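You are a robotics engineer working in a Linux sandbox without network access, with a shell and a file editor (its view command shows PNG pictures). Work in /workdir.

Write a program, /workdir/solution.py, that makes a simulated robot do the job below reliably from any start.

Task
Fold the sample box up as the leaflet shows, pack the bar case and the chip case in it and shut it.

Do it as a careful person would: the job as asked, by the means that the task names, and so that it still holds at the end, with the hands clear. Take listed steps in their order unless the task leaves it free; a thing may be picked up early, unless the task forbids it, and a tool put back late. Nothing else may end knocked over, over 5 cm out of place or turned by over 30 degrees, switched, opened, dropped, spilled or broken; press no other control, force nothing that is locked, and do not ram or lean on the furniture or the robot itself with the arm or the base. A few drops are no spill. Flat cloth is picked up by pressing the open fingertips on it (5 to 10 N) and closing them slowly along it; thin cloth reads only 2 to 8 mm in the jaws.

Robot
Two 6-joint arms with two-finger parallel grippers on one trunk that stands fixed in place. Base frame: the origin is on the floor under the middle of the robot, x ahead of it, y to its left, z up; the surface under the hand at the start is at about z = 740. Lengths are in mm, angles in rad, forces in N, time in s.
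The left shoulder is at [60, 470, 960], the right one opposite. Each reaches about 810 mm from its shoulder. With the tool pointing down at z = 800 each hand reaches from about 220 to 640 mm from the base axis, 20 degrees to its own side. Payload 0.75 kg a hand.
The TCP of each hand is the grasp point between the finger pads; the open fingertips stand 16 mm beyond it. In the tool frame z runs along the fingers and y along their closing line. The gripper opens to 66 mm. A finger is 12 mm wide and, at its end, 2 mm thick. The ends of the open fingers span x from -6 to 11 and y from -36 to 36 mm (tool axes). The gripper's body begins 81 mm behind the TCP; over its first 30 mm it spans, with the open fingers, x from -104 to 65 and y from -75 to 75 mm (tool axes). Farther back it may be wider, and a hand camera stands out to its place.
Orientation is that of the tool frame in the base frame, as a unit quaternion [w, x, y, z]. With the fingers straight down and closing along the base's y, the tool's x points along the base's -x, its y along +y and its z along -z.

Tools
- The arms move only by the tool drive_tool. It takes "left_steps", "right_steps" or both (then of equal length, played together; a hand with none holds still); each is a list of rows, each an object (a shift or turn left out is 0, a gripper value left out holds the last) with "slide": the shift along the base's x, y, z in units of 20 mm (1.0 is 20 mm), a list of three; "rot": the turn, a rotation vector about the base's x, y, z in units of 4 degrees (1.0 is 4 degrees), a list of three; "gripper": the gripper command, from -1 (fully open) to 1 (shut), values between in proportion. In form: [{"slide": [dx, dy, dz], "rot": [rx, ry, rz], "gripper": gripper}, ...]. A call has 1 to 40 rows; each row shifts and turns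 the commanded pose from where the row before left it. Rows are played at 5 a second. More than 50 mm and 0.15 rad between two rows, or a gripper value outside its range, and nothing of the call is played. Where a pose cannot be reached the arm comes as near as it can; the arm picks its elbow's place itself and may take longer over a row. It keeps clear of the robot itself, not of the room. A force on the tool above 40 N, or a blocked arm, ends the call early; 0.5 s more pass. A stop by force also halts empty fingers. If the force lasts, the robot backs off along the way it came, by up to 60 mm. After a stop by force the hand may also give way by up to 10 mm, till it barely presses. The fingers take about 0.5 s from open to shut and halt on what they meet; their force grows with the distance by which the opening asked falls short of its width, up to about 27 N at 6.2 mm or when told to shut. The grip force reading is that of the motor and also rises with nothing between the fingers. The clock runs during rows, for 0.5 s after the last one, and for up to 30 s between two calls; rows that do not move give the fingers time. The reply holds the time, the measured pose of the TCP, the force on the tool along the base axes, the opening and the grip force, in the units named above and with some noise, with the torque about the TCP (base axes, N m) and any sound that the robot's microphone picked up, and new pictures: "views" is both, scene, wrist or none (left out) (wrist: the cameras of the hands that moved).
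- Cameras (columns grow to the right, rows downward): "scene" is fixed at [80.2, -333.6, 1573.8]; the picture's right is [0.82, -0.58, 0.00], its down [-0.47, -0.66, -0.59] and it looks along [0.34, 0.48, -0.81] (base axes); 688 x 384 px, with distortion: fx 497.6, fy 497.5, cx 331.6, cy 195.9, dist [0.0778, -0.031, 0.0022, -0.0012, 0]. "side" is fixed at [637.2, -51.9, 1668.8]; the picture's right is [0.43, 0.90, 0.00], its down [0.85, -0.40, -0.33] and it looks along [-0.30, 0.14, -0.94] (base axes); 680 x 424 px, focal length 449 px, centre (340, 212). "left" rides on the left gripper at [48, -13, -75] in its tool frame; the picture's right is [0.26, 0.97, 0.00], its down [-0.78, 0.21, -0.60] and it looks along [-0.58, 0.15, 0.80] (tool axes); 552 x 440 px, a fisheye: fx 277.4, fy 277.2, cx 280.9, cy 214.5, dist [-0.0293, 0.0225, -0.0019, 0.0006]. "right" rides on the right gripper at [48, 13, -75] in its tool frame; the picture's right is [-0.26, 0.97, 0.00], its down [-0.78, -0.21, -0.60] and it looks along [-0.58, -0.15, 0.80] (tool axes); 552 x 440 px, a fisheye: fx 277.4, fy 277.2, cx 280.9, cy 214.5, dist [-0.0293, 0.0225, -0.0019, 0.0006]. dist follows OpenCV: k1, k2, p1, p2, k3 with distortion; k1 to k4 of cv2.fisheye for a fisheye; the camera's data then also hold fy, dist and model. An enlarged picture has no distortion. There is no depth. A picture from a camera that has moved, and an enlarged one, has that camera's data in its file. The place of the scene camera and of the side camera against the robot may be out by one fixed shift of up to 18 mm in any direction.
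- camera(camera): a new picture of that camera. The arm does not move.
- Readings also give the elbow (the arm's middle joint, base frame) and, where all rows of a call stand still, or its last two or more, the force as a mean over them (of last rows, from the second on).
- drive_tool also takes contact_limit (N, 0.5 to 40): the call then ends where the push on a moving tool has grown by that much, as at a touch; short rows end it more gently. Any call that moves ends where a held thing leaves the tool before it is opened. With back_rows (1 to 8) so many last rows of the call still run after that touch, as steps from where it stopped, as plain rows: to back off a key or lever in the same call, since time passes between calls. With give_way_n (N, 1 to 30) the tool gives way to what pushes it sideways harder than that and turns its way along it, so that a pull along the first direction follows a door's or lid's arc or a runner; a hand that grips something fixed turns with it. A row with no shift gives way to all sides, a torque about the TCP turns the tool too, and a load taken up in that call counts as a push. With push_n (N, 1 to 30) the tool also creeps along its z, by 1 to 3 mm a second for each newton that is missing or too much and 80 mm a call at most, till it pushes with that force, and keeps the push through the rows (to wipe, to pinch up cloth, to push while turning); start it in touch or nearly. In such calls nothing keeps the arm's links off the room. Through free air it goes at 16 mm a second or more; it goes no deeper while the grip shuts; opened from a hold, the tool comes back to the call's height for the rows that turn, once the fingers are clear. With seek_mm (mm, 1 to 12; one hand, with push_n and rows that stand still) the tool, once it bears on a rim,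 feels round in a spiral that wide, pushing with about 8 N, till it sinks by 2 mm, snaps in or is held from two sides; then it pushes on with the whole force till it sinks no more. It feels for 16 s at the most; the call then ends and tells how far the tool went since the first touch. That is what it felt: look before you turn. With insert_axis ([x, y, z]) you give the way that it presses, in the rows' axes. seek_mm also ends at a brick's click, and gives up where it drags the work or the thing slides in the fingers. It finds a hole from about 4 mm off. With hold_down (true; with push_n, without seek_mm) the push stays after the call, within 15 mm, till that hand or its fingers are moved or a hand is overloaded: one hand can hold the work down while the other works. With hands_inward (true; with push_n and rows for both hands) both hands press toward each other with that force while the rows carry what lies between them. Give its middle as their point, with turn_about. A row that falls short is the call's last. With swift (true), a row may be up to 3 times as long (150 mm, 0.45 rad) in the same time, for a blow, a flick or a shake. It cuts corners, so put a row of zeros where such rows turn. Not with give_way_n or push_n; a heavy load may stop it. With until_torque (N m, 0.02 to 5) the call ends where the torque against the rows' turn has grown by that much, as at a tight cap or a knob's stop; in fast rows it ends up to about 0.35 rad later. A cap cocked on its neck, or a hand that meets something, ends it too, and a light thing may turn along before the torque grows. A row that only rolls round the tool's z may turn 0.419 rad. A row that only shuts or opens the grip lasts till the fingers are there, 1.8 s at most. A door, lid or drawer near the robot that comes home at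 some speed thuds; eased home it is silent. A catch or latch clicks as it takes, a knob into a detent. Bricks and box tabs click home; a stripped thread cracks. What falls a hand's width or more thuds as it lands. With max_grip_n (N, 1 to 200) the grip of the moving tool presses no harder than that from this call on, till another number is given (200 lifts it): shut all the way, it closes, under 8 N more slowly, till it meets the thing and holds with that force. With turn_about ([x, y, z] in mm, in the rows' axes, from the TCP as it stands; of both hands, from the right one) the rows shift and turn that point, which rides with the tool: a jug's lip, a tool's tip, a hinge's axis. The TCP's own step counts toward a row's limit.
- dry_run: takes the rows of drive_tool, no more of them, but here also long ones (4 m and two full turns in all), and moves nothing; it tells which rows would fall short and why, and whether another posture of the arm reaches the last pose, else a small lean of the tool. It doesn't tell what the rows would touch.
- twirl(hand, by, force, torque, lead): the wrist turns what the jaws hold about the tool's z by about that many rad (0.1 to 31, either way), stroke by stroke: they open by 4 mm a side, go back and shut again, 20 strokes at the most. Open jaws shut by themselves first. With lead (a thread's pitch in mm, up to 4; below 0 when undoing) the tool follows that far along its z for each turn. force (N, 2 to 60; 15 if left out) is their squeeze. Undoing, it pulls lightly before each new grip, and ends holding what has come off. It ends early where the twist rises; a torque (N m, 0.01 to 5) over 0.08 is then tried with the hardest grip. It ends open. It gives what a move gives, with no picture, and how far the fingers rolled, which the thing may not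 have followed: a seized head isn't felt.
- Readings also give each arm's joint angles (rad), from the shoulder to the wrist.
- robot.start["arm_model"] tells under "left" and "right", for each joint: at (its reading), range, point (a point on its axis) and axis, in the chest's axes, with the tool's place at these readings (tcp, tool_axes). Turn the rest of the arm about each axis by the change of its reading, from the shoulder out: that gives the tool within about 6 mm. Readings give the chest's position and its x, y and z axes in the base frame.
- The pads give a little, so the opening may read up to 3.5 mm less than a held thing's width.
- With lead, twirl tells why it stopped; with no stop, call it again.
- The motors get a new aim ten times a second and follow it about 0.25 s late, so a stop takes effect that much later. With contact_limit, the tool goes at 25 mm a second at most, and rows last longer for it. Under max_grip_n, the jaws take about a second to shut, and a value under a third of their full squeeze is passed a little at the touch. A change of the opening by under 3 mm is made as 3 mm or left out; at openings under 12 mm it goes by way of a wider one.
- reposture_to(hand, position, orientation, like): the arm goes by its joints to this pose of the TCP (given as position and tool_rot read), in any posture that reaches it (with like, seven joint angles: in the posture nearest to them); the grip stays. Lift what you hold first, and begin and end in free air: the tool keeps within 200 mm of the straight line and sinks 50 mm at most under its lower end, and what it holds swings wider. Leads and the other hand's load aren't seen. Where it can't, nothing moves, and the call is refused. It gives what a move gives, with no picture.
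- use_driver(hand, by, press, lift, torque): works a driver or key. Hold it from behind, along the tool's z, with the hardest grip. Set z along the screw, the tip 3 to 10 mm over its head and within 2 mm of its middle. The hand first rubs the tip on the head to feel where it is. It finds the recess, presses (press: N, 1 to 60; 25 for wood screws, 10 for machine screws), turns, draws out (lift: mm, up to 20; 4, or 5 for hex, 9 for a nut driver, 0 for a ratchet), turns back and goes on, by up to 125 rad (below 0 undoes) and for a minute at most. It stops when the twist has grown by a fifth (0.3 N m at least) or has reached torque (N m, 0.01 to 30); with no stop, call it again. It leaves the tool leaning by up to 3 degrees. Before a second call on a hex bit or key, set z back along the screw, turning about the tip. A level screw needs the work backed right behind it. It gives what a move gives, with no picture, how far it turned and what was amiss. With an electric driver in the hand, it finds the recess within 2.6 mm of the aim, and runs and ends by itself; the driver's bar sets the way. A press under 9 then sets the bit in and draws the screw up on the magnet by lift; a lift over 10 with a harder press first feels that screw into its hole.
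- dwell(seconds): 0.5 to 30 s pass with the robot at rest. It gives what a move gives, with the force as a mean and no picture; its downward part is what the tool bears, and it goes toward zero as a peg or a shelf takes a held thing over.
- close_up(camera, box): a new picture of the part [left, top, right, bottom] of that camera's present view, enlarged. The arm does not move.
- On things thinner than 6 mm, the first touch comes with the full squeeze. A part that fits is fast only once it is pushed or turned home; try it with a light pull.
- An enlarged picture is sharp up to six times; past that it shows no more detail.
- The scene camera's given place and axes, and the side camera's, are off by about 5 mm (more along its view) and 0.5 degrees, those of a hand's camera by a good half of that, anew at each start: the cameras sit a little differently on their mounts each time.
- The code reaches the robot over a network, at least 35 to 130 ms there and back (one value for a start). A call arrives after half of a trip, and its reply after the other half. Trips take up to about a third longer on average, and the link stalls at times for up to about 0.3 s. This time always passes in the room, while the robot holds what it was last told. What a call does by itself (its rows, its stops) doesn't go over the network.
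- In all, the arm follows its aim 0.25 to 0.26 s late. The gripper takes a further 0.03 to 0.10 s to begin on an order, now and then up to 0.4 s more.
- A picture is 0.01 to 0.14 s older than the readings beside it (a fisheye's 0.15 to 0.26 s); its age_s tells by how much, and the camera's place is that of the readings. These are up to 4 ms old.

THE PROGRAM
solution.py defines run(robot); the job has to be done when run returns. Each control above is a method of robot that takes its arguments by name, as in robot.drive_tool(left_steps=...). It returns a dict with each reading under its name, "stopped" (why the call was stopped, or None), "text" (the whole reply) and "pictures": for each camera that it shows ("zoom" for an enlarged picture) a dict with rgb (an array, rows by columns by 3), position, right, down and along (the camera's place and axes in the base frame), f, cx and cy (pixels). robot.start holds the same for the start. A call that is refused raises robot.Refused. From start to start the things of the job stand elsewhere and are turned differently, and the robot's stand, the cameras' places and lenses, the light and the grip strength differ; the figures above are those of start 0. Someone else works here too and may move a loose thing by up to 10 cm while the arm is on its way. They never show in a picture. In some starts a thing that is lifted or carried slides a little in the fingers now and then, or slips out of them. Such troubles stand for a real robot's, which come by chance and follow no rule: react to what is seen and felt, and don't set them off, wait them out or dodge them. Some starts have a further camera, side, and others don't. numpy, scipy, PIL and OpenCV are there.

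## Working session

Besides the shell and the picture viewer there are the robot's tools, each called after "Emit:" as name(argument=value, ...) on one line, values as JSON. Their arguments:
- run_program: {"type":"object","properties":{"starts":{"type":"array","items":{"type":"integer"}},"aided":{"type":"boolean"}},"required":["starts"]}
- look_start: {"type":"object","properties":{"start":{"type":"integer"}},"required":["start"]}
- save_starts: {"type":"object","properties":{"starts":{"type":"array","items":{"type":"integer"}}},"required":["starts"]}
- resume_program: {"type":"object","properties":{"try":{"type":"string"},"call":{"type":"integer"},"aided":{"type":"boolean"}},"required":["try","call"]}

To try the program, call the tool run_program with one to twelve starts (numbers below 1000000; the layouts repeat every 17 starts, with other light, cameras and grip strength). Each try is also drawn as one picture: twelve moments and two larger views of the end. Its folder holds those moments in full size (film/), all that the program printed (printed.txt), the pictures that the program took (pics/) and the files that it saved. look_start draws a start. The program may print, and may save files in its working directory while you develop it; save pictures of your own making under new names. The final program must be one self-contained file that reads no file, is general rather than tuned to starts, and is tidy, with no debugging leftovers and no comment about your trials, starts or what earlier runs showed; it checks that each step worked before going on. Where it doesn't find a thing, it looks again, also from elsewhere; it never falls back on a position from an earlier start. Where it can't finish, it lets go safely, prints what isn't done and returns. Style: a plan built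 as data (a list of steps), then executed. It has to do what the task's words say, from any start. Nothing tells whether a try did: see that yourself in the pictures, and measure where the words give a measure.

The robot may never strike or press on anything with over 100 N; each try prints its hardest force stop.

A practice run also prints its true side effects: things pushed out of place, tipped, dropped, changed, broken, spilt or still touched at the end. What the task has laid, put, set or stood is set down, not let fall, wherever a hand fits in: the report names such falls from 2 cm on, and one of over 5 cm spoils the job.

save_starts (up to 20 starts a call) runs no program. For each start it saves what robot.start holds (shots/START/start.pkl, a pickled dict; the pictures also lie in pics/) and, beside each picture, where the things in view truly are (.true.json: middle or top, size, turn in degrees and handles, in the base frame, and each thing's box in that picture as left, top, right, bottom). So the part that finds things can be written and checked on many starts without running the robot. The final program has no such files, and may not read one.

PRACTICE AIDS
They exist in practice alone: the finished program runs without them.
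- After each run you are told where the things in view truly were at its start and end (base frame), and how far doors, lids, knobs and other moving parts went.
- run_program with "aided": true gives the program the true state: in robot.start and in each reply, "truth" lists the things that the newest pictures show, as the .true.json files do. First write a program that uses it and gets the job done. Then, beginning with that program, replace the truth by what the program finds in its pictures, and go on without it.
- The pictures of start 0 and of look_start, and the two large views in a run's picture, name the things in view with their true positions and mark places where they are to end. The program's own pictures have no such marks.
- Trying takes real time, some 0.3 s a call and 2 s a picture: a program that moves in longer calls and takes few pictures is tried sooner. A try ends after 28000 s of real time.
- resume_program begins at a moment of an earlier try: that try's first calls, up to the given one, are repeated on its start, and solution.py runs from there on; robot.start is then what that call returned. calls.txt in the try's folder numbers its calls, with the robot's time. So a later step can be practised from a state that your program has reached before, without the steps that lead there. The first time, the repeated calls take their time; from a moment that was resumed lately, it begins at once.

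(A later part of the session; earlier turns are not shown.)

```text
truly, parts that move: sample box left front ear turns from 90 (shut) to 0 (open) degrees: -0 at the start, -28 to 153.2 on the way, 89.6 at the end; sample box left side turns from 90 (shut) to 0 (open) degrees: -0 at the start, -0 to 148.8 on the way, 89.9 at the end; sample box inner wall turns from 90 (shut) to 0 (open) degrees: -0 at the start, -0 to 105.5 on the way, 85.9 at the end; sample box left back ear turns from 90 (shut) to 0 (open) degrees: 0 at the start, -28.3 to 153.3 on the way, 89.5 at the end; sample box wall top turns from 90 (shut) to 0 (open) degrees: -0 at the start, -0.8 to 96.2 on the way, 93.4 at the end; sample box front wall turns from 90 (shut) to 0 (open) degrees: -0 at the start, -2.3 to 90.5 on the way, 89.5 at the end; sample box back wall turns from 90 (shut) to 0 (open) degrees: -0 at the start, -1.3 to 90.4 on the way, 88.1 at the end; sample box left lid wing turns from 90 (shut) to 0 (open) degrees: 0 at the start, 0 to 160.3 on the way, 93.6 at the end
The box is folded, packed and shut.

start 301: the program ran to its end; ended at 936 s after 506 calls; force stops 1, the hardest at 40 N; side effects: none; picture: runs/082_start301/film.png
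truly, at the start (base frame, mm): sample box middle [479.0, 96.0, 741.0], turned 6.0 degrees; bar case middle [380.0, -255.0, 748.0], turned -8.0 degrees; sample box inside top [479.0, 97.0, 743.0], turned 6.0 degrees; chip case middle [323.0, -84.0, 748.0], turned 1.0 degrees; sample box left back ear middle [370.0, 167.0, 741.0], turned to 0.0 degrees (shut 90.0, open 0.0); sample box left side middle [379.0, 85.0, 741.0], turned to -0.0 degrees (shut 90.0, open 0.0); sample box left front ear middle [388.0, 3.0, 741.0], turned to -0.0 degrees (shut 90.0, open 0.0); sample box left lid wing middle [374.0, 254.0, 741.0], turned to 0.0 degrees (shut 90.0, open 0.0); sample box back wall middle [470.0, 181.0, 741.0], turned to -0.0 degrees (shut 90.0, open 0.0); sample box lid middle [461.0, 261.0, 741.0], turned to -0.0 degrees (shut 90.0, open 0.0); sample box front wall middle [488.0, 10.0, 741.0], turned to -0.0 degrees (shut 90.0, open 0.0); sample box wall top middle [492.0, -22.0, 741.0], turned to -0.0 degrees (shut 90.0, open 0.0); sample box inner wall middle [495.0, -54.0, 741.0], turned to -0.0 degrees (shut 90.0, open 0.0); sample box lid flap middle [452.0, 336.0, 741.0], turned to -0.0 degrees (shut 90.0, open 0.0); sample box right back ear middle [570.0, 189.0, 741.0], turned to 0.0 degrees (shut 90.0, open 0.0); sample box right side middle [579.0, 107.0, 741.0], turned to -0.0 degrees (shut 90.0, open 0.0)
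truly, at the end (base frame, mm): sample box middle [352.0, -14.0, 741.0], turned 3.0 degrees; bar case middle [349.0, -12.0, 751.0], turned 3.0 degrees; sample box inside top [352.0, -12.0, 743.0], turned 3.0 degrees; chip case middle [350.0, -13.0, 767.0], turned -177.0 degrees; sample box wall top middle [354.0, -68.0, 799.0], turned to 94.8 degrees (shut 90.0, open 0.0); sample box left front ear middle [312.0, -69.0, 771.0], turned to 89.6 degrees (shut 90.0, open 0.0); sample box front wall middle [355.0, -71.0, 771.0], turned to 89.6 degrees (shut 90.0, open 0.0); sample box inner wall middle [354.0, -64.0, 770.0], turned to 84.5 degrees (shut 90.0, open 0.0); sample box lid flap middle [354.0, -59.0, 769.0], turned to 84.2 degrees (shut 90.0, open 0.0); sample box right front ear middle [396.0, -65.0, 770.0], turned to 89.6 degrees (shut 90.0, open 0.0); sample box back wall middle [349.0, 43.0, 771.0], turned to 88.0 degrees (shut 90.0, open 0.0); sample box left back ear middle [307.0, 37.0, 771.0], turned to 89.5 degrees (shut 90.0, open 0.0); sample box right back ear middle [391.0, 41.0, 770.0], turned to 89.6 degrees (shut 90.0, open 0.0); sample box lid middle [352.0, -7.0, 796.0], turned to 95.5 degrees (shut 90.0, open 0.0); sample box left side middle [280.0, -18.0, 771.0], turned to 89.9 degrees (shut 90.0, open 0.0); sample box left lid wing middle [287.0, -12.0, 776.0], turned to 95.6 degrees (shut 90.0, open 0.0)
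truly, parts that move: sample box left back ear turns from 90 (shut) to 0 (open) degrees: 0 at the start, -27.8 to 154 on the way, 89.5 at the end; sample box left side turns from 90 (shut) to 0 (open) degrees: -0 at the start, -0 to 148.5 on the way, 89.9 at the end; sample box left front ear turns from 90 (shut) to 0 (open) degrees: -0 at the start, -27.8 to 152.7 on the way, 89.6 at the end; sample box left lid wing turns from 90 (shut) to 0 (open) degrees: 0 at the start, 0 to 161.8 on the way, 95.6 at the end; sample box back wall turns from 90 (shut) to 0 (open) degrees: -0 at the start, -0.7 to 90.5 on the way, 88 at the end; sample box lid turns from 90 (shut) to 0 (open) degrees: -0 at the start, -0.5 to 95.5 on the way, 95.5 at the end; sample box front wall turns from 90 (shut) to 0 (open) degrees: -0 at the start, -3.5 to 90.5 on the way, 89.6 at the end; sample box wall top turns from 90 (shut) to 0 (open) degrees: -0 at the start, -0.8 to 96.4 on the way, 94.8 at the end
bring the blank between the hands: stopped in row 3 (left hand): the force on the tool passed its limit at 40 N (the readings are from after the stop)
The box is folded, packed and shut.

start 302: the program ran to its end; ended at 874 s after 475 calls; force stops 1, the hardest at 40 N; side effects: none; picture: runs/082_start302/film.png
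truly, at the start (base frame, mm): sample box middle [324.0, 120.0, 741.0], turned -2.0 degrees; bar case middle [367.0, -175.0, 748.0], turned -153.0 degrees; sample box inside top [324.0, 122.0, 743.0], turned -2.0 degrees; chip case middle [540.0, -120.0, 748.0], turned -175.0 degrees; sample box right side middle [425.0, 117.0, 741.0], turned to -0.0 degrees (shut 90.0, open 0.0); sample box right back ear middle [427.0, 200.0, 741.0], turned to 0.0 degrees (shut 90.0, open 0.0); sample box back wall middle [327.0, 206.0, 741.0], turned to -0.0 degrees (shut 90.0, open 0.0); sample box right front ear middle [422.0, 34.0, 741.0], turned to -0.0 degrees (shut 90.0, open 0.0); sample box front wall middle [322.0, 34.0, 741.0], turned to -0.0 degrees (shut 90.0, open 0.0); sample box right lid wing middle [417.0, 286.0, 741.0], turned to 0.0 degrees (shut 90.0, open 0.0); sample box wall top middle [321.0, 2.0, 741.0], turned to -0.0 degrees (shut 90.0, open 0.0); sample box lid middle [330.0, 286.0, 741.0], turned to -0.0 degrees (shut 90.0, open 0.0); sample box left side middle [224.0, 123.0, 741.0], turned to -0.0 degrees (shut 90.0, open 0.0); sample box left back ear middle [227.0, 206.0, 741.0], turned to 0.0 degrees (shut 90.0, open 0.0); sample box inner wall middle [320.0, -30.0, 741.0], turned to -0.0 degrees (shut 90.0, open 0.0); sample box left front ear middle [221.0, 41.0, 741.0], turned to -0.0 degrees (shut 90.0, open 0.0)
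truly, at the end (base frame, mm): sample box middle [362.0, -10.0, 741.0], turned 0.0 degrees; bar case middle [363.0, -9.0, 751.0], turned 2.0 degrees; sample box inside top [362.0, -9.0, 743.0], turned 0.0 degrees; chip case middle [363.0, -9.0, 767.0], turned 2.0 degrees; sample box wall top middle [363.0, -64.0, 799.0], turned to 94.4 degrees (shut 90.0, open 0.0); sample box front wall middle [363.0, -67.0, 771.0], turned to 89.5 degrees (shut 90.0, open 0.0); sample box left front ear middle [321.0, -64.0, 771.0], turned to 89.6 degrees (shut 90.0, open 0.0); sample box inner wall middle [363.0, -60.0, 770.0], turned to 84.9 degrees (shut 90.0, open 0.0); sample box lid flap middle [363.0, -55.0, 771.0], turned to 85.2 degrees (shut 90.0, open 0.0); sample box right front ear middle [405.0, -63.0, 771.0], turned to 89.6 degrees (shut 90.0, open 0.0); sample box back wall middle [362.0, 47.0, 771.0], turned to 88.0 degrees (shut 90.0, open 0.0); sample box left back ear middle [320.0, 43.0, 771.0], turned to 89.9 degrees (shut 90.0, open 0.0); sample box right back ear middle [404.0, 43.0, 771.0], turned to 90.0 degrees (shut 90.0, open 0.0); sample box lid middle [362.0, -3.0, 797.0], turned to 94.6 degrees (shut 90.0, open 0.0); sample box left lid wing middle [297.0, -5.0, 777.0], turned to 94.6 degrees (shut 90.0, open 0.0); sample box left side middle [291.0, -11.0, 771.0], turned to 89.9 degrees (shut 90.0, open 0.0)
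truly, parts that move: sample box right side turns from 90 (shut) to 0 (open) degrees: -0 at the start, -0 to 144.5 on the way, 89.9 at the end; sample box right back ear turns from 90 (shut) to 0 (open) degrees: 0 at the start, -17.7 to 154 on the way, 90 at the end; sample box back wall turns from 90 (shut) to 0 (open) degrees: -0 at the start, -0.5 to 90.5 on the way, 88 at the end; sample box right front ear turns from 90 (shut) to 0 (open) degrees: -0 at the start, -17.5 to 152.7 on the way, 89.6 at the end; sample box front wall turns from 90 (shut) to 0 (open) degrees: -0 at the start, -2.6 to 90.5 on the way, 89.5 at the end; sample box right lid wing turns from 90 (shut) to 0 (open) degrees: 0 at the start, 0 to 159 on the way, 94.2 at the end; sample box wall top turns from 90 (shut) to 0 (open) degrees: -0 at the start, -0.7 to 97.6 on the way, 94.4 at the end; sample box lid turns from 90 (shut) to 0 (open) degrees: -0 at the start, -2.8 to 94.6 on the way, 94.6 at the end
bring the blank between the hands: stopped in row 5 (left hand): the force on the tool passed its limit at 40 N (the readings are from after the stop)
The box is folded, packed and shut.

start 303: the program ran to its end; ended at 988 s after 513 calls; force stops 0; side effects: none; picture: runs/082_start303/film.png
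truly, at the start (base frame, mm): sample box middle [307.0, 132.0, 741.0], turned -7.0 degrees; bar case middle [312.0, -156.0, 748.0], turned 10.0 degrees; sample box inside top [307.0, 134.0, 743.0], turned -7.0 degrees; chip case middle [448.0, -99.0, 748.0], turned 133.0 degrees; sample box inner wall middle [288.0, -17.0, 741.0], turned to -0.0 degrees (shut 90.0, open 0.0); sample box right front ear middle [396.0, 38.0, 741.0], turned to -0.0 degrees (shut 90.0, open 0.0); sample box wall top middle [292.0, 15.0, 741.0], turned to -0.0 degrees (shut 90.0, open 0.0); sample box front wall middle [296.0, 47.0, 741.0], turned to -0.0 degrees (shut 90.0, open 0.0); sample box right side middle [407.0, 119.0, 741.0], turned to -0.0 degrees (shut 90.0, open 0.0); sample box left side middle [207.0, 145.0, 741.0], turned to -0.0 degrees (shut 90.0, open 0.0); sample box left front ear middle [197.0, 63.0, 741.0], turned to -0.0 degrees (shut 90.0, open 0.0); sample box back wall middle [318.0, 217.0, 741.0], turned to -0.0 degrees (shut 90.0, open 0.0); sample box left back ear middle [218.0, 227.0, 741.0], turned to 0.0 degrees (shut 90.0, open 0.0); leaflet middle [666.0, 100.0, 873.0], turned -95.0 degrees; sample box right back ear middle [417.0, 201.0, 741.0], turned to 0.0 degrees (shut 90.0, open 0.0); sample box lid middle [328.0, 297.0, 741.0], turned to -0.0 degrees (shut 90.0, open 0.0)
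truly, at the end (base frame, mm): sample box middle [349.0, -9.0, 741.0], turned 0.0 degrees; bar case middle [347.0, -8.0, 751.0], turned -179.0 degrees; sample box inside top [349.0, -7.0, 743.0], turned 0.0 degrees; chip case middle [350.0, -5.0, 767.0], turned -180.0 degrees; sample box wall top middle [349.0, -62.0, 799.0], turned to 94.5 degrees (shut 90.0, open 0.0); sample box front wall middle [349.0, -66.0, 771.0], turned to 89.6 degrees (shut 90.0, open 0.0); sample box left front ear middle [307.0, -62.0, 771.0], turned to 89.6 degrees (shut 90.0, open 0.0); sample box inner wall middle [349.0, -59.0, 770.0], turned to 84.8 degrees (shut 90.0, open 0.0); sample box right front ear middle [391.0, -62.0, 771.0], turned to 89.6 degrees (shut 90.0, open 0.0); sample box lid flap middle [349.0, -54.0, 771.0], turned to 85.2 degrees (shut 90.0, open 0.0); sample box back wall middle [349.0, 49.0, 771.0], turned to 88.0 degrees (shut 90.0, open 0.0); sample box left back ear middle [307.0, 45.0, 771.0], turned to 89.5 degrees (shut 90.0, open 0.0); sample box right back ear middle [391.0, 45.0, 771.0], turned to 89.5 degrees (shut 90.0, open 0.0); sample box lid middle [349.0, -2.0, 797.0], turned to 94.6 degrees (shut 90.0, open 0.0); sample box left lid wing middle [284.0, -4.0, 777.0], turned to 95.1 degrees (shut 90.0, open 0.0); sample box left side middle [277.0, -9.0, 771.0], turned to 89.8 degrees (shut 90.0, open 0.0)
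truly, parts that move: sample box inner wall turns from 90 (shut) to 0 (open) degrees: -0 at the start, -0 to 105.1 on the way, 84.8 at the end; sample box right front ear turns from 90 (shut) to 0 (open) degrees: -0 at the start, -19.5 to 153.3 on the way, 89.6 at the end; sample box wall top turns from 90 (shut) to 0 (open) degrees: -0 at the start, -0.9 to 96.7 on the way, 94.5 at the end; sample box front wall turns from 90 (shut) to 0 (open) degrees: -0 at the start, -4.3 to 90.5 on the way, 89.6 at the end; sample box right side turns from 90 (shut) to 0 (open) degrees: -0 at the start, -0 to 145.3 on the way, 89.8 at the end; sample box left side turns from 90 (shut) to 0 (open) degrees: -0 at the start, -0 to 148 on the way, 89.8 at the end; sample box left front ear turns from 90 (shut) to 0 (open) degrees: -0 at the start, -27 to 153.4 on the way, 89.6 at the end; sample box back wall turns from 90 (shut) to 0 (open) degrees: -0 at the start, -0.5 to 90.4 on the way, 88 at the end
The box is folded, packed and shut.

start 304: the program ran to its end; ended at 993 s after 512 calls; force stops 1, the hardest at 40 N; side effects: none; picture: runs/082_start304/film.png
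truly, at the start (base frame, mm): sample box middle [482.0, 217.0, 741.0], turned 162.0 degrees; bar case middle [377.0, -119.0, 748.0], turned 175.0 degrees; sample box inside top [482.0, 215.0, 743.0], turned 162.0 degrees; chip case middle [505.0, -125.0, 748.0], turned -88.0 degrees; sample box right side middle [387.0, 249.0, 741.0], turned to -0.0 degrees (shut 90.0, open 0.0); sample box lid flap middle [406.0, -13.0, 741.0], turned to -0.0 degrees (shut 90.0, open 0.0); sample box right front ear middle [413.0, 327.0, 741.0], turned to -0.0 degrees (shut 90.0, open 0.0); sample box front wall middle [509.0, 298.0, 741.0], turned to -0.0 degrees (shut 90.0, open 0.0); sample box wall top middle [520.0, 329.0, 741.0], turned to -0.0 degrees (shut 90.0, open 0.0); sample box right back ear middle [361.0, 170.0, 741.0], turned to 0.0 degrees (shut 90.0, open 0.0); sample box inner wall middle [530.0, 359.0, 741.0], turned to -0.0 degrees (shut 90.0, open 0.0); sample box back wall middle [455.0, 135.0, 741.0], turned to -0.0 degrees (shut 90.0, open 0.0); sample box lid middle [430.0, 59.0, 741.0], turned to -0.0 degrees (shut 90.0, open 0.0); sample box right lid wing middle [346.0, 84.0, 741.0], turned to 0.0 degrees (shut 90.0, open 0.0); sample box left side middle [578.0, 185.0, 741.0], turned to -0.0 degrees (shut 90.0, open 0.0); sample box left front ear middle [604.0, 263.0, 741.0], turned to -0.0 degrees (shut 90.0, open 0.0)
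truly, at the end (base frame, mm): sample box middle [369.0, 18.0, 741.0], turned 174.0 degrees; bar case middle [368.0, 15.0, 751.0], turned -7.0 degrees; sample box inside top [369.0, 16.0, 743.0], turned 174.0 degrees; chip case middle [370.0, 15.0, 767.0], turned 173.0 degrees; sample box wall top middle [375.0, 71.0, 799.0], turned to 93.6 degrees (shut 90.0, open 0.0); sample box right front ear middle [333.0, 75.0, 771.0], turned to 89.6 degrees (shut 90.0, open 0.0); sample box front wall middle [375.0, 74.0, 771.0], turned to 89.5 degrees (shut 90.0, open 0.0); sample box inner wall middle [374.0, 67.0, 770.0], turned to 85.7 degrees (shut 90.0, open 0.0); sample box lid flap middle [374.0, 62.0, 770.0], turned to 84.9 degrees (shut 90.0, open 0.0); sample box left front ear middle [417.0, 66.0, 771.0], turned to 89.6 degrees (shut 90.0, open 0.0); sample box back wall middle [363.0, -40.0, 771.0], turned to 88.0 degrees (shut 90.0, open 0.0); sample box right back ear middle [322.0, -31.0, 771.0], turned to 89.7 degrees (shut 90.0, open 0.0); sample box left back ear middle [405.0, -40.0, 771.0], turned to 89.8 degrees (shut 90.0, open 0.0); sample box lid middle [368.0, 11.0, 797.0], turned to 94.9 degrees (shut 90.0, open 0.0); sample box right side middle [298.0, 25.0, 771.0], turned to 89.9 degrees (shut 90.0, open 0.0); sample box right lid wing middle [303.0, 19.0, 777.0], turned to 94.3 degrees (shut 90.0, open 0.0)
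truly, parts that move: sample box right side turns from 90 (shut) to 0 (open) degrees: -0 at the start, -0 to 148.9 on the way, 89.9 at the end; sample box lid flap turns from 90 (shut) to 0 (open) degrees: -0 at the start, -5.9 to 141.1 on the way, 84.9 at the end; sample box right front ear turns from 90 (shut) to 0 (open) degrees: -0 at the start, -28.5 to 152.5 on the way, 89.6 at the end; sample box front wall turns from 90 (shut) to 0 (open) degrees: -0 at the start, -3.5 to 90.5 on the way, 89.5 at the end; sample box wall top turns from 90 (shut) to 0 (open) degrees: -0 at the start, -0.7 to 96.9 on the way, 93.6 at the end; sample box right back ear turns from 90 (shut) to 0 (open) degrees: 0 at the start, -28.8 to 153.6 on the way, 89.7 at the end; sample box inner wall turns from 90 (shut) to 0 (open) degrees: -0 at the start, -0 to 102.5 on the way, 85.7 at the end; sample box back wall turns from 90 (shut) to 0 (open) degrees: -0 at the start, -0.8 to 90.6 on the way, 88 at the end
raise the back wall: stopped in row 2 (left hand): the force on the tool passed its limit at 40 N (the readings are from after the stop)
The box is folded, packed and shut.

start 305: the program ran to its end; ended at 972 s after 529 calls; force stops 0; side effects: none; picture: runs/082_start305/film.png
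truly, at the start (base frame, mm): sample box middle [523.0, 218.0, 741.0], turned -22.0 degrees; bar case middle [328.0, -10.0, 748.0], turned 92.0 degrees; sample box inside top [524.0, 220.0, 743.0], turned -22.0 degrees; chip case middle [596.0, -53.0, 748.0], turned 110.0 degrees; sample box left side middle [430.0, 256.0, 741.0], turned to -0.0 degrees (shut 90.0, open 0.0); sample box left back ear middle [460.0, 332.0, 741.0], turned to 0.0 degrees (shut 90.0, open 0.0); sample box left front ear middle [399.0, 179.0, 741.0], turned to -0.0 degrees (shut 90.0, open 0.0); sample box back wall middle [555.0, 298.0, 741.0], turned to -0.0 degrees (shut 90.0, open 0.0); sample box left lid wing middle [505.0, 407.0, 741.0], turned to 0.0 degrees (shut 90.0, open 0.0); sample box front wall middle [491.0, 139.0, 741.0], turned to -0.0 degrees (shut 90.0, open 0.0); sample box lid middle [585.0, 373.0, 741.0], turned to -0.0 degrees (shut 90.0, open 0.0); sample box wall top middle [479.0, 109.0, 741.0], turned to -0.0 degrees (shut 90.0, open 0.0); sample box right side middle [617.0, 181.0, 741.0], turned to -0.0 degrees (shut 90.0, open 0.0); sample box right back ear middle [647.0, 258.0, 741.0], turned to 0.0 degrees (shut 90.0, open 0.0); sample box inner wall middle [467.0, 79.0, 741.0], turned to -0.0 degrees (shut 90.0, open 0.0); sample box right front ear middle [586.0, 104.0, 741.0], turned to -0.0 degrees (shut 90.0, open 0.0)
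truly, at the end (base frame, mm): sample box middle [362.0, -1.0, 741.0], turned 0.0 degrees; bar case middle [363.0, -1.0, 751.0], turned -179.0 degrees; sample box inside top [362.0, 0.0, 743.0], turned 0.0 degrees; chip case middle [362.0, -8.0, 767.0], turned -179.0 degrees; sample box wall top middle [362.0, -55.0, 799.0], turned to 94.8 degrees (shut 90.0, open 0.0); sample box front wall middle [362.0, -58.0, 771.0], turned to 89.5 degrees (shut 90.0, open 0.0); sample box left front ear middle [320.0, -55.0, 771.0], turned to 89.6 degrees (shut 90.0, open 0.0); sample box back wall middle [362.0, 56.0, 771.0], turned to 88.0 degrees (shut 90.0, open 0.0); sample box inner wall middle [362.0, -51.0, 770.0], turned to 84.4 degrees (shut 90.0, open 0.0); sample box left back ear middle [320.0, 52.0, 771.0], turned to 89.5 degrees (shut 90.0, open 0.0); sample box lid flap middle [362.0, -47.0, 770.0], turned to 84.6 degrees (shut 90.0, open 0.0); sample box right front ear middle [404.0, -55.0, 771.0], turned to 89.6 degrees (shut 90.0, open 0.0); sample box right back ear middle [404.0, 52.0, 771.0], turned to 89.5 degrees (shut 90.0, open 0.0); sample box lid middle [362.0, 6.0, 797.0], turned to 95.1 degrees (shut 90.0, open 0.0); sample box left lid wing middle [296.0, 4.0, 777.0], turned to 94.0 degrees (shut 90.0, open 0.0); sample box left side middle [290.0, -1.0, 771.0], turned to 89.8 degrees (shut 90.0, open 0.0)
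truly, parts that move: sample box left side turns from 90 (shut) to 0 (open) degrees: -0 at the start, -0 to 147.9 on the way, 89.8 at the end; sample box left back ear turns from 90 (shut) to 0 (open) degrees: 0 at the start, -27 to 153.2 on the way, 89.5 at the end; sample box left front ear turns from 90 (shut) to 0 (open) degrees: -0 at the start, -26.7 to 152.7 on the way, 89.6 at the end; sample box back wall turns from 90 (shut) to 0 (open) degrees: -0 at the start, -1 to 90.5 on the way, 88 at the end; sample box left lid wing turns from 90 (shut) to 0 (open) degrees: 0 at the start, 0 to 158.7 on the way, 94 at the end; sample box front wall turns from 90 (shut) to 0 (open) degrees: -0 at the start, -1.6 to 90.5 on the way, 89.5 at the end; sample box lid turns from 90 (shut) to 0 (open) degrees: -0 at the start, -0.1 to 95.1 on the way, 95.1 at the end; sample box wall top turns from 90 (shut) to 0 (open) degrees: -0 at the start, -0.8 to 96.8 on the way, 94.8 at the end
The box is folded, packed and shut.

start 306: the program ran to its end; ended at 979 s after 521 calls; force stops 1, the hardest at 40 N; side effects: none; picture: runs/082_start306/film.png
truly, at the start (base frame, mm): sample box middle [482.0, 92.0, 741.0], turned -8.0 degrees; bar case middle [266.0, -41.0, 748.0], turned -122.0 degrees; sample box inside top [483.0, 94.0, 743.0], turned -8.0 degrees; chip case middle [425.0, -170.0, 748.0], turned -157.0 degrees; sample box left side middle [383.0, 106.0, 741.0], turned to -0.0 degrees (shut 90.0, open 0.0); sample box left back ear middle [394.0, 188.0, 741.0], turned to 0.0 degrees (shut 90.0, open 0.0); sample box left front ear middle [371.0, 24.0, 741.0], turned to -0.0 degrees (shut 90.0, open 0.0); sample box left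 lid wing middle [420.0, 271.0, 741.0], turned to 0.0 degrees (shut 90.0, open 0.0); sample box back wall middle [494.0, 177.0, 741.0], turned to -0.0 degrees (shut 90.0, open 0.0); sample box front wall middle [471.0, 7.0, 741.0], turned to -0.0 degrees (shut 90.0, open 0.0); sample box lid middle [505.0, 257.0, 741.0], turned to -0.0 degrees (shut 90.0, open 0.0); sample box inner wall middle [462.0, -57.0, 741.0], turned to -0.0 degrees (shut 90.0, open 0.0); sample box wall top middle [466.0, -25.0, 741.0], turned to -0.0 degrees (shut 90.0, open 0.0); sample box right side middle [582.0, 78.0, 741.0], turned to -0.0 degrees (shut 90.0, open 0.0); sample box lid flap middle [516.0, 332.0, 741.0], turned to -0.0 degrees (shut 90.0, open 0.0); sample box right back ear middle [593.0, 160.0, 741.0], turned to 0.0 degrees (shut 90.0, open 0.0)
truly, at the end (base frame, mm): sample box middle [366.0, -6.0, 741.0], turned 1.0 degrees; bar case middle [366.0, -2.0, 751.0], turned 1.0 degrees; sample box inside top [366.0, -5.0, 743.0], turned 1.0 degrees; chip case middle [365.0, -2.0, 767.0], turned 1.0 degrees; sample box wall top middle [367.0, -60.0, 799.0], turned to 94.8 degrees (shut 90.0, open 0.0); sample box front wall middle [367.0, -63.0, 771.0], turned to 89.5 degrees (shut 90.0, open 0.0); sample box left front ear middle [324.0, -60.0, 771.0], turned to 89.6 degrees (shut 90.0, open 0.0); sample box inner wall middle [367.0, -56.0, 770.0], turned to 84.5 degrees (shut 90.0, open 0.0); sample box back wall middle [365.0, 51.0, 771.0], turned to 88.0 degrees (shut 90.0, open 0.0); sample box left back ear middle [323.0, 47.0, 771.0], turned to 89.5 degrees (shut 90.0, open 0.0); sample box lid flap middle [366.0, -52.0, 770.0], turned to 84.8 degrees (shut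 90.0, open 0.0); sample box right front ear middle [409.0, -59.0, 771.0], turned to 89.6 degrees (shut 90.0, open 0.0); sample box right back ear middle [408.0, 47.0, 771.0], turned to 89.5 degrees (shut 90.0, open 0.0); sample box lid middle [366.0, 1.0, 797.0], turned to 94.9 degrees (shut 90.0, open 0.0); sample box left side middle [294.0, -7.0, 771.0], turned to 89.8 degrees (shut 90.0, open 0.0); sample box left lid wing middle [300.0, -2.0, 777.0], turned to 94.1 degrees (shut 90.0, open 0.0)
truly, parts that move: sample box left side turns from 90 (shut) to 0 (open) degrees: -0 at the start, -0 to 149.5 on the way, 89.8 at the end; sample box left back ear turns from 90 (shut) to 0 (open) degrees: 0 at the start, -31.3 to 153.9 on the way, 89.5 at the end; sample box left front ear turns from 90 (shut) to 0 (open) degrees: -0 at the start, -31 to 153.1 on the way, 89.6 at the end; sample box left lid wing turns from 90 (shut) to 0 (open) degrees: 0 at the start, 0 to 158.7 on the way, 94.1 at the end; sample box back wall turns from 90 (shut) to 0 (open) degrees: -0 at the start, -0.9 to 90.4 on the way, 88 at the end; sample box front wall turns from 90 (shut) to 0 (open) degrees: -0 at the start, -1.6 to 90.5 on the way, 89.5 at the end; sample box lid turns from 90 (shut) to 0 (open) degrees: -0 at the start, -0.2 to 94.9 on the way, 94.9 at the end; sample box inner wall turns from 90 (shut) to 0 (open) degrees: -0 at the start, -0 to 106.6 on the way, 84.5 at the end
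raise the back wall: stopped in row 2 (right hand): the force on the tool passed its limit at 40 N (the readings are from after the stop)
The box is folded, packed and shut.

start 307: the program ran to its end; ended at 950 s after 511 calls; force stops 0; side effects: none; picture: runs/082_start307/film.png
truly, at the start (base frame, mm): sample box middle [285.0, 24.0, 741.0], turned 10.0 degrees; bar case middle [325.0, -248.0, 748.0], turned -12.0 degrees; sample box inside top [285.0, 26.0, 743.0], turned 10.0 degrees; chip case middle [439.0, -207.0, 748.0], turned -74.0 degrees; sample box back wall middle [271.0, 109.0, 741.0], turned to -0.0 degrees (shut 90.0, open 0.0); sample box right side middle [384.0, 41.0, 741.0], turned to -0.0 degrees (shut 90.0, open 0.0); sample box left side middle [186.0, 8.0, 741.0], turned to -0.0 degrees (shut 90.0, open 0.0); sample box front wall middle [299.0, -60.0, 741.0], turned to -0.0 degrees (shut 90.0, open 0.0); sample box right back ear middle [371.0, 122.0, 741.0], turned to 0.0 degrees (shut 90.0, open 0.0); sample box left back ear middle [172.0, 89.0, 741.0], turned to 0.0 degrees (shut 90.0, open 0.0); sample box lid middle [258.0, 188.0, 741.0], turned to -0.0 degrees (shut 90.0, open 0.0); sample box wall top middle [305.0, -92.0, 741.0], turned to -0.0 degrees (shut 90.0, open 0.0); sample box right front ear middle [398.0, -40.0, 741.0], turned to -0.0 degrees (shut 90.0, open 0.0); sample box left front ear middle [200.0, -74.0, 741.0], turned to -0.0 degrees (shut 90.0, open 0.0); sample box right lid wing middle [343.0, 205.0, 741.0], turned to 0.0 degrees (shut 90.0, open 0.0); sample box left lid wing middle [171.0, 177.0, 741.0], turned to 0.0 degrees (shut 90.0, open 0.0)
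truly, at the end (base frame, mm): sample box middle [362.0, 1.0, 741.0], turned 0.0 degrees; bar case middle [360.0, 2.0, 751.0], turned 0.0 degrees; sample box inside top [362.0, 3.0, 743.0], turned 0.0 degrees; chip case middle [360.0, 3.0, 767.0], turned 0.0 degrees; sample box wall top middle [362.0, -52.0, 799.0], turned to 94.7 degrees (shut 90.0, open 0.0); sample box front wall middle [362.0, -55.0, 771.0], turned to 89.5 degrees (shut 90.0, open 0.0); sample box back wall middle [362.0, 59.0, 771.0], turned to 88.0 degrees (shut 90.0, open 0.0); sample box left front ear middle [320.0, -52.0, 771.0], turned to 89.6 degrees (shut 90.0, open 0.0); sample box left back ear middle [320.0, 54.0, 771.0], turned to 90.0 degrees (shut 90.0, open 0.0); sample box inner wall middle [362.0, -48.0, 770.0], turned to 84.6 degrees (shut 90.0, open 0.0); sample box lid flap middle [362.0, -44.0, 772.0], turned to 85.8 degrees (shut 90.0, open 0.0); sample box right front ear middle [404.0, -52.0, 771.0], turned to 89.6 degrees (shut 90.0, open 0.0); sample box right back ear middle [404.0, 55.0, 771.0], turned to 89.7 degrees (shut 90.0, open 0.0); sample box lid middle [362.0, 8.0, 798.0], turned to 94.0 degrees (shut 90.0, open 0.0); sample box left lid wing middle [295.0, 6.0, 778.0], turned to 90.2 degrees (shut 90.0, open 0.0); sample box left side middle [290.0, 1.0, 771.0], turned to 89.9 degrees (shut 90.0, open 0.0)
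truly, parts that move: sample box back wall turns from 90 (shut) to 0 (open) degrees: -0 at the start, -0.6 to 90.5 on the way, 88 at the end; sample box right side turns from 90 (shut) to 0 (open) degrees: -0 at the start, -0 to 144.2 on the way, 89.8 at the end; sample box left side turns from 90 (shut) to 0 (open) degrees: -0 at the start, -0 to 149.3 on the way, 89.9 at the end; sample box front wall turns from 90 (shut) to 0 (open) degrees: -0 at the start, -2.8 to 90.5 on the way, 89.5 at the end; sample box right back ear turns from 90 (shut) to 0 (open) degrees: 0 at the start, -17 to 154.2 on the way, 89.7 at the end; sample box left back ear turns from 90 (shut) to 0 (open) degrees: 0 at the start, -30.8 to 153.9 on the way, 90 at the end; sample box lid turns from 90 (shut) to 0 (open) degrees: -0 at the start, -0.2 to 94.8 on the way, 94 at the end; sample box wall top turns from 90 (shut) to 0 (open) degrees: -0 at the start, -0.9 to 96.6 on the way, 94.7 at the end
The box is folded, packed and shut.

start 308: the program ran to its end; ended at 940 s after 483 calls; force stops 0; side effects: none; picture: runs/082_start308/film.png
truly, at the start (base frame, mm): sample box middle [371.0, 103.0, 741.0], turned -3.0 degrees; bar case middle [460.0, -229.0, 748.0], turned 35.0 degrees; sample box inside top [371.0, 105.0, 743.0], turned -3.0 degrees; chip case middle [613.0, -116.0, 748.0], turned 148.0 degrees; sample box back wall middle [376.0, 189.0, 741.0], turned to -0.0 degrees (shut 90.0, open 0.0); sample box lid middle [380.0, 269.0, 741.0], turned to -0.0 degrees (shut 90.0, open 0.0); sample box right back ear middle [476.0, 180.0, 741.0], turned to 0.0 degrees (shut 90.0, open 0.0); sample box left back ear middle [275.0, 191.0, 741.0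], turned to 0.0 degrees (shut 90.0, open 0.0); sample box right lid wing middle [467.0, 267.0, 741.0], turned to 0.0 degrees (shut 90.0, open 0.0); sample box left lid wing middle [293.0, 276.0, 741.0], turned to 0.0 degrees (shut 90.0, open 0.0); sample box right side middle [472.0, 98.0, 741.0], turned to -0.0 degrees (shut 90.0, open 0.0); sample box left side middle [271.0, 108.0, 741.0], turned to -0.0 degrees (shut 90.0, open 0.0); sample box inner wall middle [363.0, -47.0, 741.0], turned to -0.0 degrees (shut 90.0, open 0.0); sample box lid flap middle [384.0, 345.0, 741.0], turned to -0.0 degrees (shut 90.0, open 0.0); sample box front wall middle [367.0, 17.0, 741.0], turned to -0.0 degrees (shut 90.0, open 0.0); sample box wall top middle [365.0, -15.0, 741.0], turned to -0.0 degrees (shut 90.0, open 0.0)
truly, at the end (base frame, mm): sample box middle [351.0, -8.0, 741.0], turned -3.0 degrees; bar case middle [352.0, -5.0, 751.0], turned 178.0 degrees; sample box inside top [351.0, -7.0, 743.0], turned -3.0 degrees; chip case middle [352.0, -8.0, 767.0], turned -2.0 degrees; sample box wall top middle [348.0, -62.0, 799.0], turned to 94.9 degrees (shut 90.0, open 0.0); sample box front wall middle [348.0, -65.0, 771.0], turned to 89.5 degrees (shut 90.0, open 0.0); sample box left front ear middle [306.0, -60.0, 771.0], turned to 89.6 degrees (shut 90.0, open 0.0); sample box inner wall middle [348.0, -58.0, 770.0], turned to 84.4 degrees (shut 90.0, open 0.0); sample box right front ear middle [390.0, -64.0, 771.0], turned to 89.6 degrees (shut 90.0, open 0.0); sample box lid flap middle [349.0, -54.0, 770.0], turned to 84.7 degrees (shut 90.0, open 0.0); sample box back wall middle [353.0, 49.0, 771.0], turned to 88.0 degrees (shut 90.0, open 0.0); sample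 box left back ear middle [311.0, 47.0, 771.0], turned to 89.5 degrees (shut 90.0, open 0.0); sample box right back ear middle [395.0, 43.0, 771.0], turned to 89.6 degrees (shut 90.0, open 0.0); sample box lid middle [351.0, -1.0, 797.0], turned to 95.0 degrees (shut 90.0, open 0.0); sample box left lid wing middle [286.0, 0.0, 777.0], turned to 95.8 degrees (shut 90.0, open 0.0); sample box left side middle [279.0, -5.0, 771.0], turned to 89.8 degrees (shut 90.0, open 0.0)
truly, parts that move: sample box back wall turns from 90 (shut) to 0 (open) degrees: -0 at the start, -1.1 to 90.5 on the way, 88 at the end; sample box lid turns from 90 (shut) to 0 (open) degrees: -0 at the start, -0.1 to 95 on the way, 95 at the end; sample box right back ear turns from 90 (shut) to 0 (open) degrees: 0 at the start, -18.7 to 153.1 on the way, 89.6 at the end; sample box left back ear turns from 90 (shut) to 0 (open) degrees: 0 at the start, -27.8 to 153.9 on the way, 89.5 at the end; sample box right lid wing turns from 90 (shut) to 0 (open) degrees: 0 at the start, -0.4 to 156.5 on the way, 92.5 at the end; sample box left lid wing turns from 90 (shut) to 0 (open) degrees: 0 at the start, 0 to 161.7 on the way, 95.8 at the end; sample box right side turns from 90 (shut) to 0 (open) degrees: -0 at the start, -0 to 144.9 on the way, 89.8 at the end; sample box left side turns from 90 (shut) to 0 (open) degrees: -0 at the start, -0 to 148.3 on the way, 89.8 at the end
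The box is folded, packed and shut.

start 310: the program ran to its end; ended at 974 s after 534 calls; force stops 0; side effects: none; picture: runs/082_start310/film.png
truly, at the start (base frame, mm): sample box middle [351.0, 203.0, 741.0], turned 45.0 degrees; bar case middle [333.0, -92.0, 748.0], turned 66.0 degrees; sample box inside top [350.0, 204.0, 743.0], turned 45.0 degrees; chip case middle [450.0, -86.0, 748.0], turned 143.0 degrees; sample box right side middle [423.0, 274.0, 741.0], turned to -0.0 degrees (shut 90.0, open 0.0); sample box right back ear middle [364.0, 332.0, 741.0], turned to 0.0 degrees (shut 90.0, open 0.0); sample box back wall middle [291.0, 263.0, 741.0], turned to -0.0 degrees (shut 90.0, open 0.0); sample box right front ear middle [481.0, 215.0, 741.0], turned to -0.0 degrees (shut 90.0, open 0.0); sample box front wall middle [412.0, 142.0, 741.0], turned to -0.0 degrees (shut 90.0, open 0.0); sample box right lid wing middle [294.0, 384.0, 741.0], turned to 0.0 degrees (shut 90.0, open 0.0); sample box lid middle [234.0, 320.0, 741.0], turned to -0.0 degrees (shut 90.0, open 0.0); sample box wall top middle [435.0, 119.0, 741.0], turned to -0.0 degrees (shut 90.0, open 0.0); sample box left side middle [280.0, 132.0, 741.0], turned to -0.0 degrees (shut 90.0, open 0.0); sample box left back ear middle [222.0, 190.0, 741.0], turned to 0.0 degrees (shut 90.0, open 0.0); sample box inner wall middle [457.0, 96.0, 741.0], turned to -0.0 degrees (shut 90.0, open 0.0); sample box left front ear middle [338.0, 73.0, 741.0], turned to -0.0 degrees (shut 90.0, open 0.0)
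truly, at the end (base frame, mm): sample box middle [360.0, -13.0, 741.0], turned 3.0 degrees; bar case middle [359.0, -9.0, 751.0], turned -177.0 degrees; sample box inside top [360.0, -11.0, 743.0], turned 3.0 degrees; chip case middle [363.0, -12.0, 767.0], turned -175.0 degrees; sample box wall top middle [363.0, -66.0, 799.0], turned to 91.3 degrees (shut 90.0, open 0.0); sample box front wall middle [363.0, -69.0, 771.0], turned to 89.5 degrees (shut 90.0, open 0.0); sample box inner wall middle [363.0, -62.0, 771.0], turned to 88.0 degrees (shut 90.0, open 0.0); sample box lid flap middle [362.0, -58.0, 769.0], turned to 84.4 degrees (shut 90.0, open 0.0); sample box back wall middle [357.0, 45.0, 771.0], turned to 88.0 degrees (shut 90.0, open 0.0); sample box left back ear middle [315.0, 39.0, 771.0], turned to 89.5 degrees (shut 90.0, open 0.0); sample box right back ear middle [399.0, 43.0, 770.0], turned to 89.7 degrees (shut 90.0, open 0.0); sample box lid middle [359.0, -6.0, 796.0], turned to 95.3 degrees (shut 90.0, open 0.0); sample box left side middle [288.0, -16.0, 771.0], turned to 89.8 degrees (shut 90.0, open 0.0); sample box left lid wing middle [294.0, -11.0, 776.0], turned to 92.7 degrees (shut 90.0, open 0.0); sample box right side middle [431.0, -9.0, 771.0], turned to 90.2 degrees (shut 90.0, open 0.0); sample box right lid wing middle [427.0, -3.0, 776.0], turned to 89.4 degrees (shut 90.0, open 0.0)
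truly, parts that move: sample box right side turns from 90 (shut) to 0 (open) degrees: -0 at the start, -0 to 143.9 on the way, 90.2 at the end; sample box right back ear turns from 90 (shut) to 0 (open) degrees: 0 at the start, -16.2 to 154.7 on the way, 89.7 at the end; sample box back wall turns from 90 (shut) to 0 (open) degrees: -0 at the start, -1.2 to 90.5 on the way, 88 at the end; sample box right front ear turns from 90 (shut) to 0 (open) degrees: -0 at the start, -16 to 153.4 on the way, 89.6 at the end; sample box front wall turns from 90 (shut) to 0 (open) degrees: -0 at the start, -4.3 to 90.5 on the way, 89.5 at the end; sample box right lid wing turns from 90 (shut) to 0 (open) degrees: 0 at the start, 0 to 155 on the way, 89.4 at the end; sample box lid turns from 90 (shut) to 0 (open) degrees: -0 at the start, -0.1 to 95.3 on the way, 95.3 at the end; sample box wall top turns from 90 (shut) to 0 (open) degrees: -0 at the start, -0.8 to 97.6 on the way, 91.3 at the end
pack the chip case: the chip case is not as it was
The box is folded, packed and shut.
```

View /workdir/runs/082_start310/film.png

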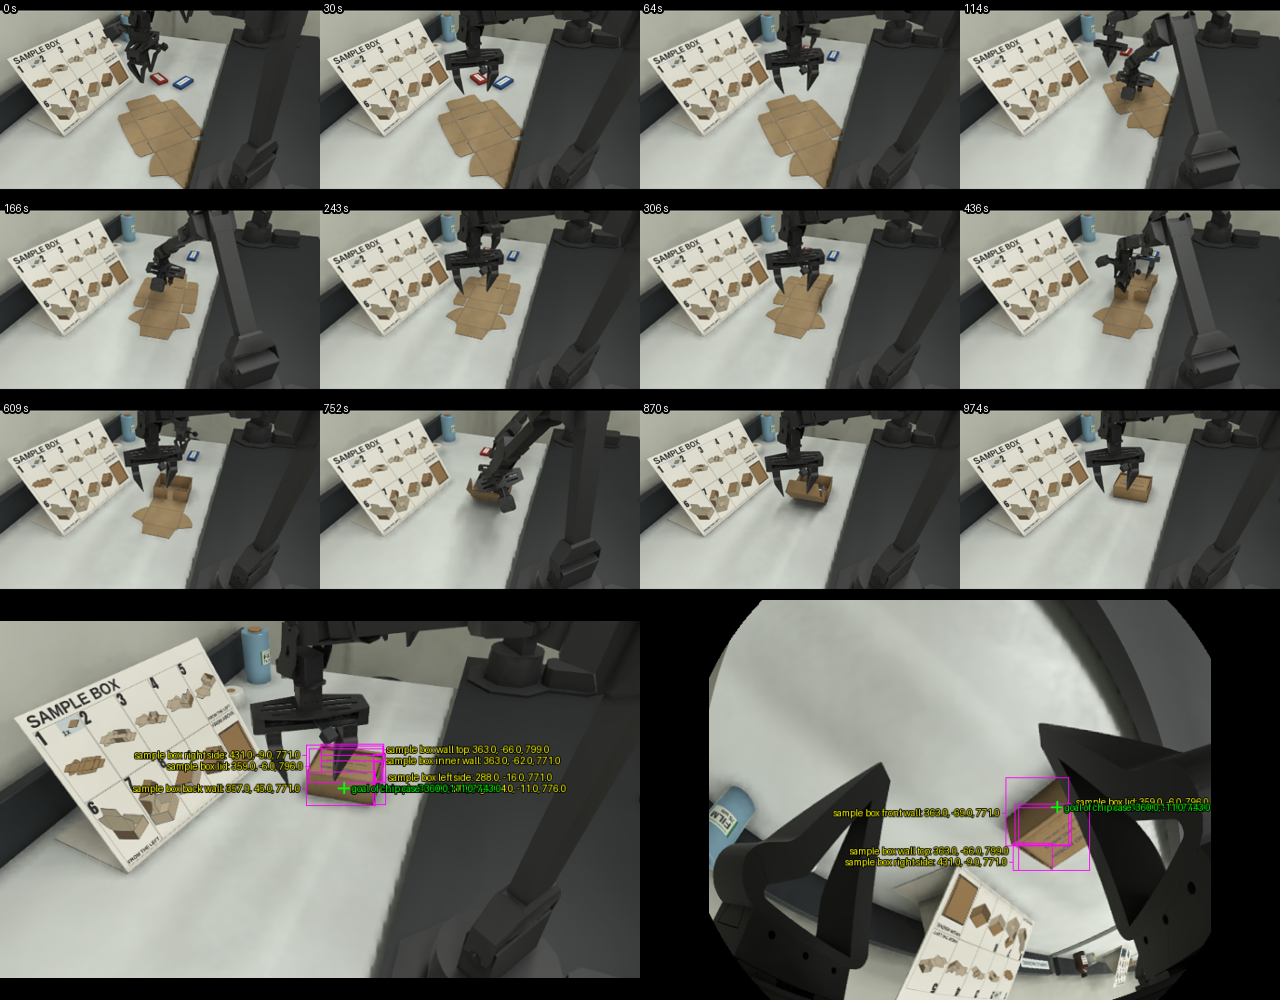

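```bash
cd /workdir; cp solution.py solution_082.py; rm -rf src_082; cp -r src src_082; ls runs/082_start310 runs/082_start310/film; grep -n "stopped\|force" runs/082_start304/calls.txt | head; sed -n 1,5p runs/082_start304/calls.txt | cut -c1-300
```

```text
runs/082_start310:
calls.txt
film
film.png
pics
printed.txt
solution.py

runs/082_start310/film:
00_0s.png
01_30s.png
02_64s.png
03_114s.png
04_166s.png
05_243s.png
06_306s.png
07_436s.png
08_609s.png
09_752s.png
10_870s.png
11_974s.png
1 3.4 s drive_tool
2 6.6 s drive_tool
3 6.7 s camera
4 6.8 s camera
5 7.0 s camera
```

```bash
cd /workdir; for d in 077_start71 078_start88 079_start92 077_start76 077_start83 078_start100 079_start117 079_start87; do echo "## $d"; grep -B6 -A1 "STOP.*force" runs/$d/dev.txt | cut -c1-130; done
```

```text
## 077_start71
    [54]r put:6 e[ 0.6 -2.   2.1] F[-5  4  3] w50.8/33.2
    [55]r put:7 e[ 2.4 -1.7  4.3] F[-7  3 10] w50.8/33.0
    [56]r put:13 e[-0.8 -0.2 -0.9] F[ 1 -4  6] w60.8/0.1
    [57]r put:14 e[ 1.6 -1.2  1.7] F[ 1  0 -5] w60.8/0.0
=== 2 set the chip case aside | call 59 t 74
    [70]l press:7 e[ 0.4 -0.2  1.7] F[-3  0 19] w11.8/0.1
   STOP[71] stopped in row 3 (left hand): the force on the tool passed its limit at 45 N (the readings are from 
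    [71]l slide:8 e[0. 0. 0.] F[0 0 3] w12.0/0.1
## 078_start88
    [52]r put:6 e[ 1.6 -2.4  1.9] F[-2  1  3] w50.8/32.6
    [53]r put:7 e[-0.5 -0.5  1.1] F[-2  1  5] w50.8/32.8
    [54]r put:13 e[ 0.1 -1.5  0.3] F[ 0 -1  3] w60.8/0.0
    [55]r put:14 e[-1.1 -0.  -1.2] F[ 1  0 -5] w60.8/0.1
=== 2 set the chip case aside | call 57 t 77
    [67]l press:7 e[1.4 0.9 1.2] F[ 4 -2 15] w11.7/0.0
   STOP[68] stopped in row 5 (left hand): the force on the tool passed its limit at 40 N (the readings are from 
    [68]l slide:8 e[0. 0. 0.] F[ 1 -2  4] w11.9/0.2
## 079_start92
    [73]r put:14 e[ 2.2 -0.3 -0.9] F[-2 -1 -5] w57.9/0.1
       box 363 44 742 19.0 0 
=== 2 set the chip case aside | call 76 t 92
    [84]l press:7 e[-1.9  2.2  1. ] F[ 0 -4 19] w11.7/0.0
    [85]l slide:8 e[12.   6.5  1. ] F[ 2 14 17] w11.4/0.0
    [97]l press:7 e[ 0.5 -0.5  1.3] F[ 4 -7 14] w11.7/0.0
   STOP[116] stopped in row 3 (right hand): the force on the tool passed its limit at 40 N (the readings are from
    [116]r press:7 e[0. 0. 0.] F[0 0 4] w12.0/0.1
## 077_start76
    [369]r press:7 e[-0.8 -2.5  1.3] F[ 3  0 20] w55.7/0.0
=== 14 seat the tabs | call 372 t 680
  [374]l sam 186/0 mv[-0.5  0.1 -0.3] d[ 4.7 -0.4 -0.3] wt=85/81
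    [382]r press:7 e[-0.9 -1.1  1.5] F[ 4  5 16] w55.5/0.2
    [387]l lift_edge:11 e[-1.4  1.2 -0.1] F[ 3 -1 20] w61.6/0.2
    [388]l lift_edge:12 e[-1.3  1.4  0. ] F[-4  9 13] w57.0/10.4
   STOP[389] stopped in row 9 (left hand): the force on the tool passed its limit at 40 N (the readings are from 
    [389]l lift_edge:13 e[0. 0. 0.] F[0 0 2] w52.6/3.1
## 077_start83
   ![351] heard: click, click
    [351]l press:7 e[-1.1 -1.5 -0.5] F[ 6  5 18] w55.7/0.0
=== 14 seat the tabs | call 354 t 660
    [364]l press:7 e[-1.1 -3.   1.9] F[ 6  6 24] w55.7/0.3
    [370]r lift_edge:11 e[-2.2  0.9 -0.1] F[ 1  1 20] w61.4/0.0
    [371]r lift_edge:12 e[-1.8  1.4 -0.1] F[-9 12 15] w56.6/10.9
   STOP[372] stopped in row 7 (right hand): the force on the tool passed its limit at 40 N (the readings are from
    [372]r lift_edge:13 e[0. 0. 0.] F[ 0  1 12] w63.1/0.0
## 078_start100
    [312]l press:7 e[-2.1 -1.9 -1.9] F[ 6  5 17] w55.7/0.1
=== 14 seat the tabs | call 315 t 606
    [325]l press:7 e[-0.9 -1.1  2.1] F[ 8  9 20] w56.0/1.1
    [332]r lift_edge:11 e[-2.3  2.7 -0.3] F[ 0 -1 19] w61.6/0.0
    [333]r lift_edge:12 e[-2.5  2.3 -0.1] F[-6  9  6] w55.7/9.0
    [334]r lift_edge:13 e[ 0.4  3.9 -1.1] F[-2 11 12] w48.7/9.1
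   STOP[335] stopped in row 1 (left hand): the force on the tool passed its limit at 40 N (the readings are from 
    [335]r lift_edge:15 e[0. 0. 0.] F[-1  0  5] w65.0/0.1
## 079_start117
=== 3 bring the blank between the hands | call 115 t 176
=== 4 learn the errors of both hands | call 138 t 223
   errors [  4.7  -0.6   1.6 -15.5  -2.   15.5] [-17.  -11.    8.8  48.6  -0.2  13.9]
    [146]l press:7 e[-1.2 -0.3  1.3] F[-2 -3 24] w55.7/0.0
    [150]r lift_edge:11 e[-0.9  1.6  1.6] F[-6 12 18] w65.6/0.0
    [151]r lift_edge:12 e[-0.8  1.6  1.6] F[-8  6 13] w60.1/9.6
   STOP[152] stopped in row 8 (right hand): the force on the tool passed its limit at 40 N (the readings are from
    [152]r lift_edge:13 e[0. 0. 0.] F[ 3 -5  6] w57.2/3.3
## 079_start87
    [263]r fold_ear:18 e[0.7 2.  0.4] F[-6 -9  0] w19.7/0.0
    [264]r fold_ear:19 e[1.7 3.4 0.7] F[ 0 -1 -5] w19.7/0.0
  [265]r sam 170/0 mv[0.4 0.5 0. ] d[ 2.5 -1.5 -0.5] nfe=91/91
=== 11 fold in the near front ear | call 266 t 479
    [273]l press:5 e[ 0.3 -0.   0.6] F[ 6 -6  0] w1.7/33.3
    [274]l press:7 e[-1.8  0.5  0.3] F[ 2 -4 15] w2.0/33.7
   STOP[281] stopped in row 2 (right hand): the force on the tool passed its limit at 40 N (the readings are from
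    [281]r lift_edge:11 e[0. 0. 0.] F[-1 -2  3] w65.8/0.0
```

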